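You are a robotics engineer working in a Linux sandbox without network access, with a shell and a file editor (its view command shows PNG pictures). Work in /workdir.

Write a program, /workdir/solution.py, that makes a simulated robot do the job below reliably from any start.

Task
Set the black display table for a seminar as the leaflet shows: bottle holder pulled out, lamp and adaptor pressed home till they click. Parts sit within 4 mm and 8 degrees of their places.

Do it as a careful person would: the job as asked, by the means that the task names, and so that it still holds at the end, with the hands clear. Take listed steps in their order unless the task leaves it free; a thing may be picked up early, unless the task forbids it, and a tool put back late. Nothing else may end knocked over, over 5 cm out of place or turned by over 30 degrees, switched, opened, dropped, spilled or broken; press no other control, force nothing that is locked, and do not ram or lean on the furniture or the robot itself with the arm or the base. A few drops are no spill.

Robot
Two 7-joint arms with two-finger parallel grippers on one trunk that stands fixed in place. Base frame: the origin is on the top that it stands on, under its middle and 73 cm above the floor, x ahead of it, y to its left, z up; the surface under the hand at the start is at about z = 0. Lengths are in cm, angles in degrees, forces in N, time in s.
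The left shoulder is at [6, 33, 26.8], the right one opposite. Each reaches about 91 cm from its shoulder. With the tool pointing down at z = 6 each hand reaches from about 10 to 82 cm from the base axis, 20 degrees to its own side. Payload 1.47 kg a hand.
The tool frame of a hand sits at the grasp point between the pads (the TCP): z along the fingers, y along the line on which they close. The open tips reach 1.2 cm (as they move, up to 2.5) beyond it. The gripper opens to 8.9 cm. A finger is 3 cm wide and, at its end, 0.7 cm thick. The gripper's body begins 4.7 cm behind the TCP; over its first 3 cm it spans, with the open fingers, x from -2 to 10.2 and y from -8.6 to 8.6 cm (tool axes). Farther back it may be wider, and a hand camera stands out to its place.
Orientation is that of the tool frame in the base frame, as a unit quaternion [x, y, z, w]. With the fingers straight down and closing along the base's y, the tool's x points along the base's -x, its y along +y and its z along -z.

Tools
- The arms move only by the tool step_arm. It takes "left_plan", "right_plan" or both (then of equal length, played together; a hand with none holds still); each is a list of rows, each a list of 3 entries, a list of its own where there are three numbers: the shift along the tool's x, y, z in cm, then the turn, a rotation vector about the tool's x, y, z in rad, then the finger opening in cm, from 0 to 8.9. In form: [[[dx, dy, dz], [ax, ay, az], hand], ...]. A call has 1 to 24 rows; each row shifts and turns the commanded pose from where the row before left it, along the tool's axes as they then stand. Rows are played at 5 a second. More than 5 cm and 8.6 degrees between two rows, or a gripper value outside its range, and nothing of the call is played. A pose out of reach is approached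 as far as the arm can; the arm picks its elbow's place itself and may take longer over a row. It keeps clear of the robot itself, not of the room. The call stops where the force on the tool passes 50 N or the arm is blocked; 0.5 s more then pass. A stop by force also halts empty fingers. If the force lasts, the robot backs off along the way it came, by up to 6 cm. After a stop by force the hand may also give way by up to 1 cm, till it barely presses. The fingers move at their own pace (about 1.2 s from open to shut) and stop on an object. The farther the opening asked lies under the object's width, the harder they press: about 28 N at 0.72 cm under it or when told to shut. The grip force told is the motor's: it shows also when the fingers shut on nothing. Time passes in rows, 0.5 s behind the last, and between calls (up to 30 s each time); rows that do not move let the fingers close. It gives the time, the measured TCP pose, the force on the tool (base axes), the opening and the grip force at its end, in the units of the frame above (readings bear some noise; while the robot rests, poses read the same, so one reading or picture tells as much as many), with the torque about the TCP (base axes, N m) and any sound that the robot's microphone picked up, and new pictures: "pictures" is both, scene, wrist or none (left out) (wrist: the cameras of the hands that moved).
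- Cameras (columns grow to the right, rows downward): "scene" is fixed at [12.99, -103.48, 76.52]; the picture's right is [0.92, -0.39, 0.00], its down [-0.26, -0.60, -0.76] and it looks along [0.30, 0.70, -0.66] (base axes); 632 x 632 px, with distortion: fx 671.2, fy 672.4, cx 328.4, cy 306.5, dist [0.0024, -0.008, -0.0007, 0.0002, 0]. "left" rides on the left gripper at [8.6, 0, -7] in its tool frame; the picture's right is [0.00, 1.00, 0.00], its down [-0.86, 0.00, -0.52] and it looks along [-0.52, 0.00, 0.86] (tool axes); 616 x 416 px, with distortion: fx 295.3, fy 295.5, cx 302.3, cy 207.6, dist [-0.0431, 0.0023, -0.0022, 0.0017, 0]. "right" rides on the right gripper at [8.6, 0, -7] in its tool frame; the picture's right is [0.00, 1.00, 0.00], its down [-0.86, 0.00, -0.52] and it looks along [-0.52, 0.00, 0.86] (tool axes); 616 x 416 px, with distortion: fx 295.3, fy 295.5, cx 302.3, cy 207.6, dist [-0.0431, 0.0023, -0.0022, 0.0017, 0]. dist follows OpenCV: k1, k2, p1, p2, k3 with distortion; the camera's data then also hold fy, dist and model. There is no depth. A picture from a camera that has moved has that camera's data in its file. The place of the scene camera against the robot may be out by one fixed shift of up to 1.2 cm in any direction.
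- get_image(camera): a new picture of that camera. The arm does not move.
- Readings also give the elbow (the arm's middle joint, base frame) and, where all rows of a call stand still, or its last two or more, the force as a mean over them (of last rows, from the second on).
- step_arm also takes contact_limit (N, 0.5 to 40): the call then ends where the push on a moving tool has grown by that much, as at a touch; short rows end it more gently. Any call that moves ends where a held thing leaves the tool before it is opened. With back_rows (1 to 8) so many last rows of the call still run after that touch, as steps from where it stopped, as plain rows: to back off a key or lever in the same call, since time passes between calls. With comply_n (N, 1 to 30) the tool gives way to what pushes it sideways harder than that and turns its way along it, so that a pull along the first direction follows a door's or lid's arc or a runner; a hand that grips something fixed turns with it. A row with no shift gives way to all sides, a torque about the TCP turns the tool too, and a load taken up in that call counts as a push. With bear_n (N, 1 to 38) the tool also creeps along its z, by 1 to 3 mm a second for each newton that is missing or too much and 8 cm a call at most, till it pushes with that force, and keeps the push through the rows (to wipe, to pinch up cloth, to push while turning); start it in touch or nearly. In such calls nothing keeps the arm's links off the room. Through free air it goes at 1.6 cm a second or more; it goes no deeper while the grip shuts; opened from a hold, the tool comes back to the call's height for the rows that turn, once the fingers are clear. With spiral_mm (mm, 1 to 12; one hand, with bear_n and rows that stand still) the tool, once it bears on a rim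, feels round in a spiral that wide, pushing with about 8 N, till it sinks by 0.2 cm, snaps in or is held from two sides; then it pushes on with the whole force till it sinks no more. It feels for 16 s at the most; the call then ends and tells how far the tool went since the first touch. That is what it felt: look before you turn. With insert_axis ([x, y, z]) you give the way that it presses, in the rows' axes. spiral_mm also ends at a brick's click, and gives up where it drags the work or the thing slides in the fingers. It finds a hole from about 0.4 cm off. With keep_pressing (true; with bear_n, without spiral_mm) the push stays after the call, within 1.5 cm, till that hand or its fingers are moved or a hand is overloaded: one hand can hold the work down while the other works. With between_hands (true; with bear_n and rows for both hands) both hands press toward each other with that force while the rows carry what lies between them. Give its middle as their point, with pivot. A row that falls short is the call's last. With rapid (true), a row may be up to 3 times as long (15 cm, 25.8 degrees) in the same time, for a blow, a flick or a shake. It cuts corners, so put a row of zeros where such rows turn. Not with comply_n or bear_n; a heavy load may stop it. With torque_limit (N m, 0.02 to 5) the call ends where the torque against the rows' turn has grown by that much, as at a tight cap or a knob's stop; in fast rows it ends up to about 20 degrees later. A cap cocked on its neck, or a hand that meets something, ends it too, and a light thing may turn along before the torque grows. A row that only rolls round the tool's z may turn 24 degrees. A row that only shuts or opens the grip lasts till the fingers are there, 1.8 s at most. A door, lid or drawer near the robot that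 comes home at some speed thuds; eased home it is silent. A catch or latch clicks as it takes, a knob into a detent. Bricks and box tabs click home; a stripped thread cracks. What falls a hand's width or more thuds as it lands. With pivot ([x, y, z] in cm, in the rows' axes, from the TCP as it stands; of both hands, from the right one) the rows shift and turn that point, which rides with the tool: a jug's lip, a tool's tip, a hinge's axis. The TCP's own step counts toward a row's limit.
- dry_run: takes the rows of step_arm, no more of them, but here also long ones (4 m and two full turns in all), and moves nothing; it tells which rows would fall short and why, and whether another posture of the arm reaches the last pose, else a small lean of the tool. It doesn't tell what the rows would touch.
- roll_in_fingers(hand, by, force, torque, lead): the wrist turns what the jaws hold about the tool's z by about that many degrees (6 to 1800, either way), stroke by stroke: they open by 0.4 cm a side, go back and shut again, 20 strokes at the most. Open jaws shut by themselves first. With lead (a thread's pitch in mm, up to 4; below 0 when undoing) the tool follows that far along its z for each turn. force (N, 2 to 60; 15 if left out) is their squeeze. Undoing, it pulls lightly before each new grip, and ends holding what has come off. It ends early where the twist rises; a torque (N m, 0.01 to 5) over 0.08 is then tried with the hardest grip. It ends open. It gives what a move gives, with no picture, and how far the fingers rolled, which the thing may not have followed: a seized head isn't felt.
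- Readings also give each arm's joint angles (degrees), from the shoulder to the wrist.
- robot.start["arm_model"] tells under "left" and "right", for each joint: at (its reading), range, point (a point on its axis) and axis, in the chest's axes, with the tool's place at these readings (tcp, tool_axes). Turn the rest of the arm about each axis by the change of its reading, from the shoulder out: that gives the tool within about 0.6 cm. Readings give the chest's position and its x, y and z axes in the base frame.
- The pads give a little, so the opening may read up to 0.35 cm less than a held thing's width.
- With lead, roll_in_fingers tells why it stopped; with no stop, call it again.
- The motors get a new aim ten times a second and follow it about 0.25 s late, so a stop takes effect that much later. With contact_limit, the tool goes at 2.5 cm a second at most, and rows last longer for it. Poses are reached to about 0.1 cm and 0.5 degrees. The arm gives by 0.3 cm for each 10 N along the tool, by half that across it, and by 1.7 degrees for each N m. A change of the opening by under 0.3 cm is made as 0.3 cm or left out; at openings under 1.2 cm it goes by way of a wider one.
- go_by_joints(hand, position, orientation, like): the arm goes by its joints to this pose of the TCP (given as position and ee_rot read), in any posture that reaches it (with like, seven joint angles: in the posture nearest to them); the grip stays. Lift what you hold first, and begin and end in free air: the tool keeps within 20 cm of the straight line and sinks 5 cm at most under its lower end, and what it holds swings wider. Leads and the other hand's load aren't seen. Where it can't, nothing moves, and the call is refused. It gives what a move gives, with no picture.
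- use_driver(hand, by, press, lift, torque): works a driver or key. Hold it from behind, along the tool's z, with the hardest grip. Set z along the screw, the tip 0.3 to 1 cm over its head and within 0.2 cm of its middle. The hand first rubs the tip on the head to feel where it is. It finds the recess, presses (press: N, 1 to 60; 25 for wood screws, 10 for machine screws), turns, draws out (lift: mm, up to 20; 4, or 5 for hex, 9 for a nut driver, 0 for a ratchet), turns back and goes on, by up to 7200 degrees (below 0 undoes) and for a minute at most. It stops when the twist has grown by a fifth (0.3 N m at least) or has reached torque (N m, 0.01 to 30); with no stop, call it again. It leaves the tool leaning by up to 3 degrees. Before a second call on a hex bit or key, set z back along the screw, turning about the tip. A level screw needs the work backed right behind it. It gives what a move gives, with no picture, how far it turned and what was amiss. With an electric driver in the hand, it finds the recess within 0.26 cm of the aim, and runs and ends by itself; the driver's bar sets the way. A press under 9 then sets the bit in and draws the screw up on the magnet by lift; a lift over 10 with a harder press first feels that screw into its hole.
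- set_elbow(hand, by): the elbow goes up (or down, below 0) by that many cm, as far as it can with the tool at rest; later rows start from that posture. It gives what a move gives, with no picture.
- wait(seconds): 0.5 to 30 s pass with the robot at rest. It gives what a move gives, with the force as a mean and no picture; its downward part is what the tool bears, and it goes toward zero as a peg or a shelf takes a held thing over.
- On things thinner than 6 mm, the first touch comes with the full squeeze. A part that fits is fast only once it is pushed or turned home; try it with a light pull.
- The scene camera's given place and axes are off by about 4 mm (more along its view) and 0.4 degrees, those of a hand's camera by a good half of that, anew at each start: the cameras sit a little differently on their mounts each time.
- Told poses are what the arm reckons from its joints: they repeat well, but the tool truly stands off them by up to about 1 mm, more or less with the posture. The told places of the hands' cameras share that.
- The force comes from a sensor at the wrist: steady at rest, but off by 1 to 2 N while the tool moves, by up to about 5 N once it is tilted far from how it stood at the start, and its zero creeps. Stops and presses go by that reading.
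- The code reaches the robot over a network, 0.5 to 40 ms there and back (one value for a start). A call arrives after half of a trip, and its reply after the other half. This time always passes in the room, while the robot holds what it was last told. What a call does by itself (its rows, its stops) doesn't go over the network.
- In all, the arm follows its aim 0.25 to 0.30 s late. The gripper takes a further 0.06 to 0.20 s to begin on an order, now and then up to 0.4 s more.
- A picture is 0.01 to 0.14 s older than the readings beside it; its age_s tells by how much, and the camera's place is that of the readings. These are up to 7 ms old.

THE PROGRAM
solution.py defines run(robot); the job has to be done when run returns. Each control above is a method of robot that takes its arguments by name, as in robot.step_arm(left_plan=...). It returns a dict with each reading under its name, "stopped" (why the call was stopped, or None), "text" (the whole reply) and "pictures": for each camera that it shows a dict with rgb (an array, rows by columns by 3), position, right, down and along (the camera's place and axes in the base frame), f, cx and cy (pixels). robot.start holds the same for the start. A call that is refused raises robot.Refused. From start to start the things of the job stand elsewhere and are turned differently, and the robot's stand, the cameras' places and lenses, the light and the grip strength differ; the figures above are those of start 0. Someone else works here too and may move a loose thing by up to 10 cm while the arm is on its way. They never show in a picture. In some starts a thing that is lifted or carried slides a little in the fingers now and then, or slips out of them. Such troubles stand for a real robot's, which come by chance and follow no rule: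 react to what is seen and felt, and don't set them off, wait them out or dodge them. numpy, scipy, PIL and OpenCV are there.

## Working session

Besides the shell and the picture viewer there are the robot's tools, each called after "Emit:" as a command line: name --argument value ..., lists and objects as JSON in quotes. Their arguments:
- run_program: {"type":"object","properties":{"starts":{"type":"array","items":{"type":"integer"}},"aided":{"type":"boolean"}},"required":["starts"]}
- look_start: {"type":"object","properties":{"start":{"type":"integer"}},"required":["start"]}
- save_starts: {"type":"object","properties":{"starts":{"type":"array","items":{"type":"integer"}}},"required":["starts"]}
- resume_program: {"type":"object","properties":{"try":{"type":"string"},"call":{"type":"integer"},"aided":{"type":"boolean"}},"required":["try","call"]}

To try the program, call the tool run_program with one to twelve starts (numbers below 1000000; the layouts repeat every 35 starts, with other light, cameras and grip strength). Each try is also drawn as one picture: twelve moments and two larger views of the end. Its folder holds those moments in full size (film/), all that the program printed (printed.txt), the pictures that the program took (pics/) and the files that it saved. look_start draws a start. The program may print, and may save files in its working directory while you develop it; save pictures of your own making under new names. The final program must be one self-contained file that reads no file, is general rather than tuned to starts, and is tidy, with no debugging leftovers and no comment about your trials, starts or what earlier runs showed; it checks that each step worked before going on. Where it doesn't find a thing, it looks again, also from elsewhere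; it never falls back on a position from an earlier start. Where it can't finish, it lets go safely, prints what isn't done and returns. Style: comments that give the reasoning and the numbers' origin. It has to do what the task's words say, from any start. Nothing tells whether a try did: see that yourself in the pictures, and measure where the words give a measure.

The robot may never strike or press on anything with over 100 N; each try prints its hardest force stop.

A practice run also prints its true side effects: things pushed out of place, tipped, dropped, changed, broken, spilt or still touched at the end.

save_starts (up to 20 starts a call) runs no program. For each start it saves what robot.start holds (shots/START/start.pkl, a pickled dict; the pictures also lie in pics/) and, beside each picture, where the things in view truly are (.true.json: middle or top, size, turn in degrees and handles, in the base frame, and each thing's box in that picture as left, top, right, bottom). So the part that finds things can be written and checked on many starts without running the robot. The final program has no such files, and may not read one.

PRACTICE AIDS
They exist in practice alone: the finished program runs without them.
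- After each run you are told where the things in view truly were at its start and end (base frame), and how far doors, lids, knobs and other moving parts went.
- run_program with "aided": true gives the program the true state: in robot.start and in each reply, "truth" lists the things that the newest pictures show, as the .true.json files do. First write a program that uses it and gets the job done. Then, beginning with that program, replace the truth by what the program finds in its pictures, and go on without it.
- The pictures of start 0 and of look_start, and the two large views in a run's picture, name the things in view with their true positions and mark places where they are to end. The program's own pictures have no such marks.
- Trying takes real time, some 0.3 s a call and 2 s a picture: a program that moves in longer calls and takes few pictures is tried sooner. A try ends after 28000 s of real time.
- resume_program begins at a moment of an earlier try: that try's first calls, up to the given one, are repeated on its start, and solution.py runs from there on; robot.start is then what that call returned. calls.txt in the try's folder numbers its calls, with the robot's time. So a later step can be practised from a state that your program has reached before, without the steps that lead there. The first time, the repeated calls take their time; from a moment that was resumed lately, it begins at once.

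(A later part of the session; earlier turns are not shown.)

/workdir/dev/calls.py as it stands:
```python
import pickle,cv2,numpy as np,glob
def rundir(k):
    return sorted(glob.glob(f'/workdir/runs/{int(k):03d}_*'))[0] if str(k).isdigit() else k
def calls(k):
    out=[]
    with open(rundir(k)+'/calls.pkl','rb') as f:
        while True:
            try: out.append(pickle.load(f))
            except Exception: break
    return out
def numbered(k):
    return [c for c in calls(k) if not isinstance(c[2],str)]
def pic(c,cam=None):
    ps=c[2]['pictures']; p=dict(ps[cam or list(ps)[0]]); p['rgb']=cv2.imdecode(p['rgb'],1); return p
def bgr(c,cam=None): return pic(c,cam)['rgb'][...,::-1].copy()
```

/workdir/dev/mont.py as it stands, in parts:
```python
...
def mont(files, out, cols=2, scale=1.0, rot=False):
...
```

```bash
cd /workdir; cut -c1-230 runs/011_start43/log.txt
```

```text
PLAN pen block left 0.4 0.0 [87.91, -3.33, 0.0, 136.21, 0.0, 47.12, -64.1]
view pen block left call 20 [7.53, -8.48, 14.03] F [0.1, -0.1, 0.1] op 4.37 0.0 ([7.5, -8.5, 2.2], 28.0, 0) off None
near pen block left call 23 [7.47, -8.46, 7.56] F [-0.1, -0.1, 0.0] op 4.37 0.1 ([7.5, -8.5, 2.2], 28.0, 0) off None
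held pen block left call 27 [7.51, -8.53, 5.05] F [-0.1, 0.2, 0.2] op 3.2 27.6 ([7.5, -8.5, 2.2], 28.0, 0) off [-0.0, 0.03, -0.01]
lifted pen block left call 30 [7.51, -8.52, 14.29] F [0.0, 0.0, -0.5] op 3.2 28.0 ([7.5, -8.5, 11.4], 28.0, 0) off [-0.0, 0.02, 0.03]
above pen block left call 35 [34.65, 9.94, 14.98] F [0.0, -0.1, -0.4] op 3.2 27.6 ([34.6, 9.9, 12.1], 90.0, 0) off [0.04, 0.05, 0.02]
hover pen block left call 38 [34.57, 9.98, 12.91] F [0.1, 0.3, -0.6] op 3.2 27.5 ([34.5, 10.0, 10.1], 90.0, 0) off [-0.02, 0.07, -0.05]
   # 39 step_arm 50.7 stopped in row 15 (left hand): TOUCH
  touch at 0.0 [-0.1, -0.4, 1.1]
touch pen block left call 41 [34.61, 9.96, 9.76] F [0.0, -0.2, 0.1] op 3.2 27.7 ([34.6, 9.9, 6.9], 90.0, 0) off [0.07, 0.01, 0.0]
  push 0.0 [-0.7, 0.1, 3.2]
  push 0.0 [-1.1, 0.5, 5.4]
  push 0.0 [-1.2, 0.4, 5.1]
  push 0.0 [-0.7, 0.5, 8.5]
pressed pen block left call 47 [34.65, 9.91, 9.76] F [-0.6, 0.9, 8.1] op 3.2 27.3 ([34.6, 9.9, 6.9], 90.0, 0) off [0.01, 0.06, 0.0]
  eased -0.01 [1.4, 0.5, 1.2]
  reckoned [34.6, 9.97, 6.89]
left pen block left call 53 [34.54, 9.9, 18.76] F [0.1, 0.0, -0.1] op 4.37 0.1 ([34.6, 9.9, 6.9], 90.0, 0) off None
PLAN first marker left 0.0 0.0 [-17.88, -31.27, 0.0, 148.22, 0.0, 63.05, 73.1]
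view first marker left call 60 [35.4, 42.52, 21.29] F [0.2, 0.1, 0.0] op 2.55 0.1 ([35.4, 42.5, 7.1], -89.0, 0) off None
near first marker left call 63 [35.32, 42.5, 16.33] F [0.1, 0.1, -0.1] op 2.55 0.1 ([35.4, 42.5, 7.1], -89.0, 0) off None
held first marker left call 67 [35.48, 42.48, 12.21] F [0.2, 0.1, 0.1] op 1.36 28.0 ([35.4, 42.5, 7.1], -89.0, 0) off [-0.0, -0.07, -0.09]
lifted first marker left call 70 [35.46, 42.57, 21.63] F [0.1, 0.0, -0.2] op 1.36 28.3 ([35.4, 42.6, 16.5], -89.0, 0) off [0.05, -0.06, -0.07]
above first marker left call 76 [34.58, 8.25, 23.18] F [-0.1, 0.1, 0.2] op 1.36 28.5 ([34.6, 8.3, 18.0], 89.0, 0) off [-0.05, -0.02, -0.02]
hover first marker left call 79 [34.63, 8.31, 21.21] F [0.2, 0.3, 0.2] op 1.36 27.8 ([34.6, 8.4, 16.1], 89.0, 1) off [-0.05, 0.01, -0.09]
   # 80 step_arm 95.7 stopped in row 8 (left hand): TOUCH
  touch at 3.19 [0.0, -0.2, 0.2]
touch first marker left call 82 [34.62, 8.35, 19.9] F [0.0, -0.4, 0.3] op 1.36 28.0 ([34.6, 8.4, 14.8], 89.0, 1) off [-0.02, 0.01, -0.1]
  push 3.18 [-0.3, -0.7, 1.7]
  push 2.92 [0.0, -1.4, -0.1]
  push 2.88 [0.2, -1.9, 0.2]
  push 2.8 [0.2, -1.1, 0.2]
  push 2.71 [0.3, -2.0, 0.4]
  push 2.61 [0.3, -1.4, 0.1]
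  push 2.49 [0.2, -1.0, 0.0]
  push 2.43 [0.2, -1.7, 0.4]
  push 2.32 [0.2, -1.5, -0.2]
  push 2.21 [0.0, -1.0, -0.3]
  push 2.1 [0.1, -0.8, -0.2]
  push 2.01 [0.2, -1.8, 0.4]
  push 1.9 [0.2, -1.4, 0.1]
  push 1.8 [-0.6, -1.6, 0.1]
  push 1.7 [-0.3, -1.1, 0.2]
  push 1.6 [0.2, -2.1, 0.3]
  push 1.49 [0.0, -1.1, 0.1]
  push 1.36 [0.2, -0.9, 0.1]
  push 1.26 [-0.1, -0.5, 0.1]
  push 1.17 [0.1, -1.6, 0.0]
  push 1.1 [0.0, -1.0, 0.3]
  push 0.97 [-0.1, -0.7, 0.0]
  push 0.9 [0.3, -1.8, 0.3]
  push 0.81 [0.3, -1.2, 0.2]
  push 0.68 [0.2, -1.0, 0.0]
  push 0.57 [0.2, -0.9, -0.1]
  push 0.45 [-0.1, -0.5, 0.1]
  push 0.4 [0.1, -1.4, 0.2]
  push 0.28 [0.1, -0.9, -0.1]
  push 0.16 [0.0, -0.6, -0.2]
pressed first marker left call 114 [34.62, 8.28, 16.85] F [0.1, -0.4, -0.1] op 1.36 27.7 ([34.6, 8.3, 11.7], 89.0, 0) off [0.01, 0.01, -0.05]
  eased 0.16 [-0.1, -0.7, -0.3]
  reckoned [34.61, 8.31, 11.65]
left first marker left call 118 [34.56, 8.39, 25.84] F [0.2, -0.1, 0.2] op 2.55 0.0 ([34.6, 8.4, 11.4], 89.0, 0) off None
PLAN second marker left 0.33 0.0 [-6.75, -34.05, 0.0, 150.04, 0.0, 64.0, 144.23]
view second marker left call 123 [35.47, 36.48, 21.33] F [0.0, 0.2, 0.1] op 2.55 0.0 ([35.5, 36.5, 7.1], -89.0, 0) off None
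near second marker left call 126 [35.53, 36.6, 16.29] F [-0.1, 0.4, 0.2] op 2.55 0.0 ([35.5, 36.5, 7.1], -89.0, 0) off None
held second marker left call 130 [35.49, 36.44, 12.26] F [-0.2, 0.0, 0.2] op 1.4 28.0 ([35.5, 36.5, 7.1], -89.0, 0) off [-0.02, 0.04, -0.04]
lifted second marker left call 133 [35.45, 36.54, 21.62] F [0.1, 0.0, 0.0] op 1.4 27.9 ([35.5, 36.5, 16.5], -90.0, 0) off [-0.05, -0.0, -0.08]
above second marker left call 139 [34.63, 11.57, 23.18] F [0.1, 0.2, 0.0] op 1.4 27.1 ([34.6, 11.6, 18.0], -151.0, 0) off [0.02, -0.02, -0.02]
hover second marker left call 142 [34.63, 11.62, 21.22] F [0.0, -0.1, 0.2] op 1.4 27.5 ([34.6, 11.6, 16.1], -151.0, 0) off [-0.05, -0.06, -0.08]
   # 143 step_arm 159.2 stopped in row 22 (left hand): TOUCH
  touch at -0.17 [-0.1, 0.2, 0.5]
touch second marker left call 145 [34.63, 11.63, 16.53] F [-0.2, 0.2, 0.4] op 1.4 27.5 ([34.6, 11.6, 11.4], -151.0, 0) off [-0.04, -0.02, -0.07]
  push -0.17 [-0.2, 0.3, 2.5]
  push -0.18 [-0.9, 0.9, 4.7]
  push -0.16 [-1.4, 1.4, 6.7]
  push -0.16 [-0.6, 1.3, 7.9]
pressed second marker left call 151 [34.67, 11.57, 16.54] F [-0.3, 0.9, 8.1] op 1.4 27.6 ([34.6, 11.6, 11.4], -151.0, 0) off [0.02, -0.06, -0.06]
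  eased -0.16 [0.5, 0.0, 0.7]
  reckoned [34.56, 11.56, 11.34]
left second marker left call 157 [34.6, 11.63, 25.58] F [-0.1, 0.1, -0.3] op 2.55 0.0 ([34.5, 11.6, 11.4], -151.0, 0) off None
PLAN adaptor right 0.0 0.0 [72.08, 66.58, 0.0, 26.91, -0.0, 86.5, 144.1]
view adaptor right call 167 [27.94, 34.81, 14.6] F [0.1, 0.5, -0.4] op 4.21 0.1 ([27.9, 34.8, 3.0], 108.0, 0) off None
near adaptor right call 170 [27.89, 34.77, 9.15] F [0.2, 0.6, -0.4] op 4.21 0.1 ([27.9, 34.8, 3.0], 108.0, 0) off None
held adaptor right call 174 [27.88, 34.75, 5.66] F [0.1, 0.3, -0.4] op 2.99 27.8 ([27.8, 34.8, 3.0], 108.0, 0) off [-0.08, 0.06, 0.04]
lifted adaptor right call 177 [27.87, 34.75, 14.88] F [0.2, 0.6, -0.8] op 2.99 27.5 ([27.8, 34.8, 12.2], 108.0, 0) off [-0.07, 0.05, 0.06]
above adaptor right call 183 [35.14, -6.99, 15.6] F [0.3, 0.6, -1.0] op 2.99 27.8 ([35.1, -6.9, 12.9], 90.0, 0) off [-0.08, 0.04, 0.08]
hover adaptor right call 186 [35.08, -7.01, 13.54] F [0.2, 0.5, -0.9] op 2.99 27.9 ([35.1, -7.0, 10.9], 90.0, 0) off [-0.0, -0.02, 0.02]
   # 187 step_arm 211.2 stopped in row 6 (right hand): TOUCH
  touch at 1.95 [-0.4, 0.1, 1.2]
touch adaptor right call 189 [35.16, -6.93, 12.62] F [-0.1, 0.3, -0.3] op 2.99 28.6 ([35.1, -6.9, 10.0], 90.0, 0) off [-0.02, 0.06, 0.0]
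  push 1.95 [0.8, 0.1, 2.4]
  push 1.95 [-0.8, -0.3, 5.3]
  push 1.95 [-1.9, 0.0, 7.7]
  push 1.95 [-2.9, -0.6, 9.9]
  push 1.95 [-3.7, -1.4, 12.2]
  push 1.95 [-4.6, -2.4, 14.6]
  push 1.95 [-4.9, -2.8, 16.6]
  push 1.95 [-4.5, -2.8, 17.9]
  push 1.95 [-5.0, -3.4, 20.0]
  push 1.95 [-5.8, -4.5, 22.5]
  push 1.95 [-6.4, -5.0, 24.3]
  push 1.94 [-7.2, -5.8, 26.8]
  push 1.94 [-6.9, -5.1, 28.2]
  push 1.94 [-7.1, -6.2, 30.3]
pressed adaptor right call 205 [35.25, -6.88, 12.61] F [-6.7, -5.6, 29.2] op 2.99 27.7 ([35.2, -6.8, 10.0], 90.0, 0) off [-0.08, 0.05, -0.01]
  eased 1.77 [-0.2, -1.8, -0.3]
  reckoned [35.1, -7.03, 9.82]
left adaptor right call 211 [35.07, -7.02, 21.38] F [0.1, 0.5, -0.5] op 4.21 0.0 ([35.7, -7.1, 9.6], 90.0, 12) off None
PLAN lamp post left 0.0 0.0 [-5.01, -16.72, 0.0, 128.53, 0.0, 68.19, 85.98]
view lamp post left call 219 [44.67, 36.41, 26.17] F [0.2, 0.1, 0.0] op 2.55 0.0 ([44.7, 36.4, 9.7], -89.0, 0) off None
near lamp post left call 222 [44.75, 36.36, 21.49] F [0.0, 0.2, 0.2] op 2.55 0.0 ([44.7, 36.4, 9.7], -89.0, 0) off None
held lamp post left call 226 [44.78, 36.37, 17.21] F [-0.2, 0.1, 0.0] op 1.2 27.4 ([44.7, 36.4, 9.7], -89.0, 0) off [0.01, -0.1, 0.02]
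lifted lamp post left call 229 [44.7, 36.4, 26.49] F [0.3, 0.0, -0.5] op 1.2 28.0 ([44.6, 36.4, 19.0], -89.0, 0) off [-0.01, -0.09, -0.0]
above lamp post left call 235 [34.62, -19.1, 25.91] F [0.1, 0.1, -0.2] op 1.2 27.9 ([34.7, -19.0, 18.4], 0.0, 0) off [-0.09, 0.09, 0.02]
hover lamp post left call 238 [34.59, -19.31, 23.84] F [0.0, 0.1, -0.3] op 1.2 27.9 ([34.6, -19.3, 16.3], 0.0, 0) off [-0.01, 0.06, 0.05]
   # 239 step_arm 273.1 stopped in row 7 (left hand): TOUCH
  touch at 1.74 [0.1, 0.2, -0.1]
touch lamp post left call 241 [34.61, -19.25, 22.66] F [0.1, 0.2, -0.4] op 1.2 28.0 ([34.6, -19.2, 15.1], 0.0, 0) off [0.01, 0.1, 0.07]
  push 1.61 [0.0, 0.0, -0.1]
  push 1.6 [0.0, 0.1, -0.1]
  push 1.48 [0.0, 0.2, -0.1]
  push 1.34 [0.1, 0.0, 0.0]
  push 1.22 [0.1, 0.0, -0.1]
  push 1.19 [0.1, 0.2, 0.0]
  push 1.07 [0.2, 0.0, -0.1]
  push 0.91 [0.2, 0.0, 0.1]
  push 0.92 [0.3, -0.1, 0.0]
  push 0.8 [0.1, 0.1, 0.2]
  push 0.63 [-0.1, -0.1, 0.1]
  push 0.52 [-0.2, 0.3, 0.0]
  push 0.49 [0.0, 0.4, 0.0]
  push 0.37 [0.2, 0.1, 0.1]
  push 0.23 [0.0, -0.2, 0.0]
  push 0.09 [-0.1, 0.0, -0.1]
  push 0.09 [0.0, 0.2, -0.2]
  push -0.04 [0.0, -0.2, -0.2]
  push -0.19 [0.0, -0.3, -0.4]
  push -0.18 [0.0, -0.1, 0.0]
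  push -0.33 [0.0, 0.0, 0.1]
  push -0.46 [0.0, 0.0, 0.0]
  push -0.57 [0.1, -0.1, 0.0]
  push -0.58 [-0.1, 0.2, 2.4]
  push -0.58 [-0.3, 0.5, 4.1]
  push -0.58 [-0.2, 0.5, 4.4]
  push -0.59 [-0.3, 0.8, 5.6]
  push -0.55 [-0.7, 1.2, 6.8]
  push -0.55 [-0.5, 1.0, 8.1]
  push -0.55 [-0.8, 1.7, 9.4]
pressed lamp post left call 273 [34.62, -19.36, 20.34] F [-0.7, 1.8, 9.0] op 1.2 28.3 ([34.6, -19.3, 12.8], 0.0, 0) off [0.02, 0.11, 0.05]
  eased -0.57 [-0.1, -0.6, 2.5]
  reckoned [34.61, -19.28, 12.83]
left lamp post left call 280 [34.66, -19.27, 29.37] F [0.0, 0.2, 0.0] op 2.39 0.0 ([34.6, -19.3, 12.8], 0.0, 0) off None
PLAN lamp head left 3.0 3.0 [78.96, 9.05, 0.0, 127.19, 14.85, 36.44, 31.54]
view lamp head left call 286 [13.38, -16.47, 12.24] F [0.0, 0.2, 0.0] op 3.8 0.1 ([17.4, -20.0, 1.0], 144.0, 0) off None
near lamp head left call 289 [13.43, -16.46, 5.66] F [-0.2, 0.1, 0.2] op 3.8 0.0 ([17.4, -20.0, 1.0], 144.0, 0) off None
held lamp head left call 293 [13.43, -16.47, 3.2] F [0.0, 0.0, 0.1] op 2.81 27.8 ([17.5, -19.8, 1.0], 144.0, 0) off [-0.05, -0.15, -0.06]
lifted lamp head left call 296 [13.39, -16.44, 12.53] F [-0.2, 0.3, -0.4] op 2.81 27.4 ([17.4, -19.8, 10.3], 144.0, 1) off [-0.07, -0.15, -0.06]
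above lamp head left call 301 [34.62, -18.89, 27.59] F [0.0, 0.2, -0.2] op 2.81 28.2 ([34.6, -13.6, 25.3], -90.0, 12) off [0.0, -0.01, -0.02]
hover lamp head left call 304 [34.64, -18.9, 25.62] F [0.1, 0.2, -0.5] op 2.81 27.7 ([34.6, -13.6, 23.3], -90.0, 12) off [0.01, -0.03, 0.01]
   # 305 step_arm 335.2 stopped in row 8 (left hand): TOUCH
  touch at 0.7 [0.1, 0.0, 0.7]
touch lamp head left call 307 [34.63, -18.87, 24.31] F [0.1, 0.3, 0.4] op 2.81 28.1 ([34.6, -13.6, 22.0], -89.0, 12) off [-0.0, 0.05, -0.03]
  push 0.69 [0.0, 0.1, 2.3]
  push 0.65 [-0.1, 0.4, 2.6]
  push 0.63 [0.1, 0.3, 3.7]
  push 0.58 [0.0, 0.1, 4.7]
  push 0.56 [-0.1, 0.0, 5.3]
  push 0.55 [-0.3, 0.0, 6.7]
  push 0.55 [-0.2, 0.2, 8.0]
  push 0.54 [-0.4, 0.2, 9.2]
  push 0.4 [0.1, -0.1, 8.2]
  push 0.39 [0.5, 0.1, 9.0]
  push 0.39 [0.3, 0.1, 10.1]
  push 0.39 [0.5, 0.2, 11.5]
  push 0.38 [0.4, 0.2, 12.5]
  push 0.38 [0.4, -0.4, 13.0]
   # 322 step_arm 347.7 heard: snap
  push 0.28 [-0.5, 3.9, 14.8]
  push 0.28 [-1.4, 4.4, 16.0]
  push 0.28 [-1.9, 5.3, 17.4]
  push 0.27 [-2.2, 5.7, 18.6]
  push 0.26 [-2.7, 6.5, 20.0]
   # 327 step_arm 351.5 heard: snap
  push -0.59 [-2.5, 3.3, 11.6]
  push -0.59 [-1.9, 2.7, 12.5]
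  push -0.59 [-3.6, 5.9, 14.7]
  push -0.6 [-2.7, 4.2, 15.3]
  push -0.6 [-4.3, 7.2, 17.4]
  push -0.6 [-3.4, 5.4, 18.1]
  push -0.6 [-5.1, 8.7, 20.2]
  push -0.6 [-4.2, 6.8, 20.9]
  push -0.6 [-4.4, 7.3, 22.2]
  push -0.6 [-6.0, 10.4, 24.2]
  push -0.61 [-5.2, 8.9, 24.9]
pressed lamp head left call 339 [34.58, -18.99, 23.0] F [-5.3, 9.0, 24.4] op 2.6 28.4 ([34.6, -13.7, 20.9], -89.0, 1) off [0.03, 0.06, -0.29]
  eased -0.6 [-1.1, 1.6, 4.8]
  reckoned [34.54, -13.71, 20.68]
left lamp head left call 346 [34.58, -18.93, 31.83] F [-0.1, 0.3, -0.3] op 3.84 0.1 ([34.6, -13.7, 21.0], -89.0, 1) off None
```

```bash
cd /workdir; python3 - <<'E'
import sys; sys.path.insert(0,'dev')
from calls import *; from mont import *
C=numbered(11)
print([k for k in C[322][2] if k not in C[321][2]], C[322][2].get('heard'))
mont([bgr(C[n]) for n in (20,27,38,60,67,79,167,174,186,219,226,238,286,293,304)],'v/a.png',3,0.9)
E
```

```text
['heard'] snap
```

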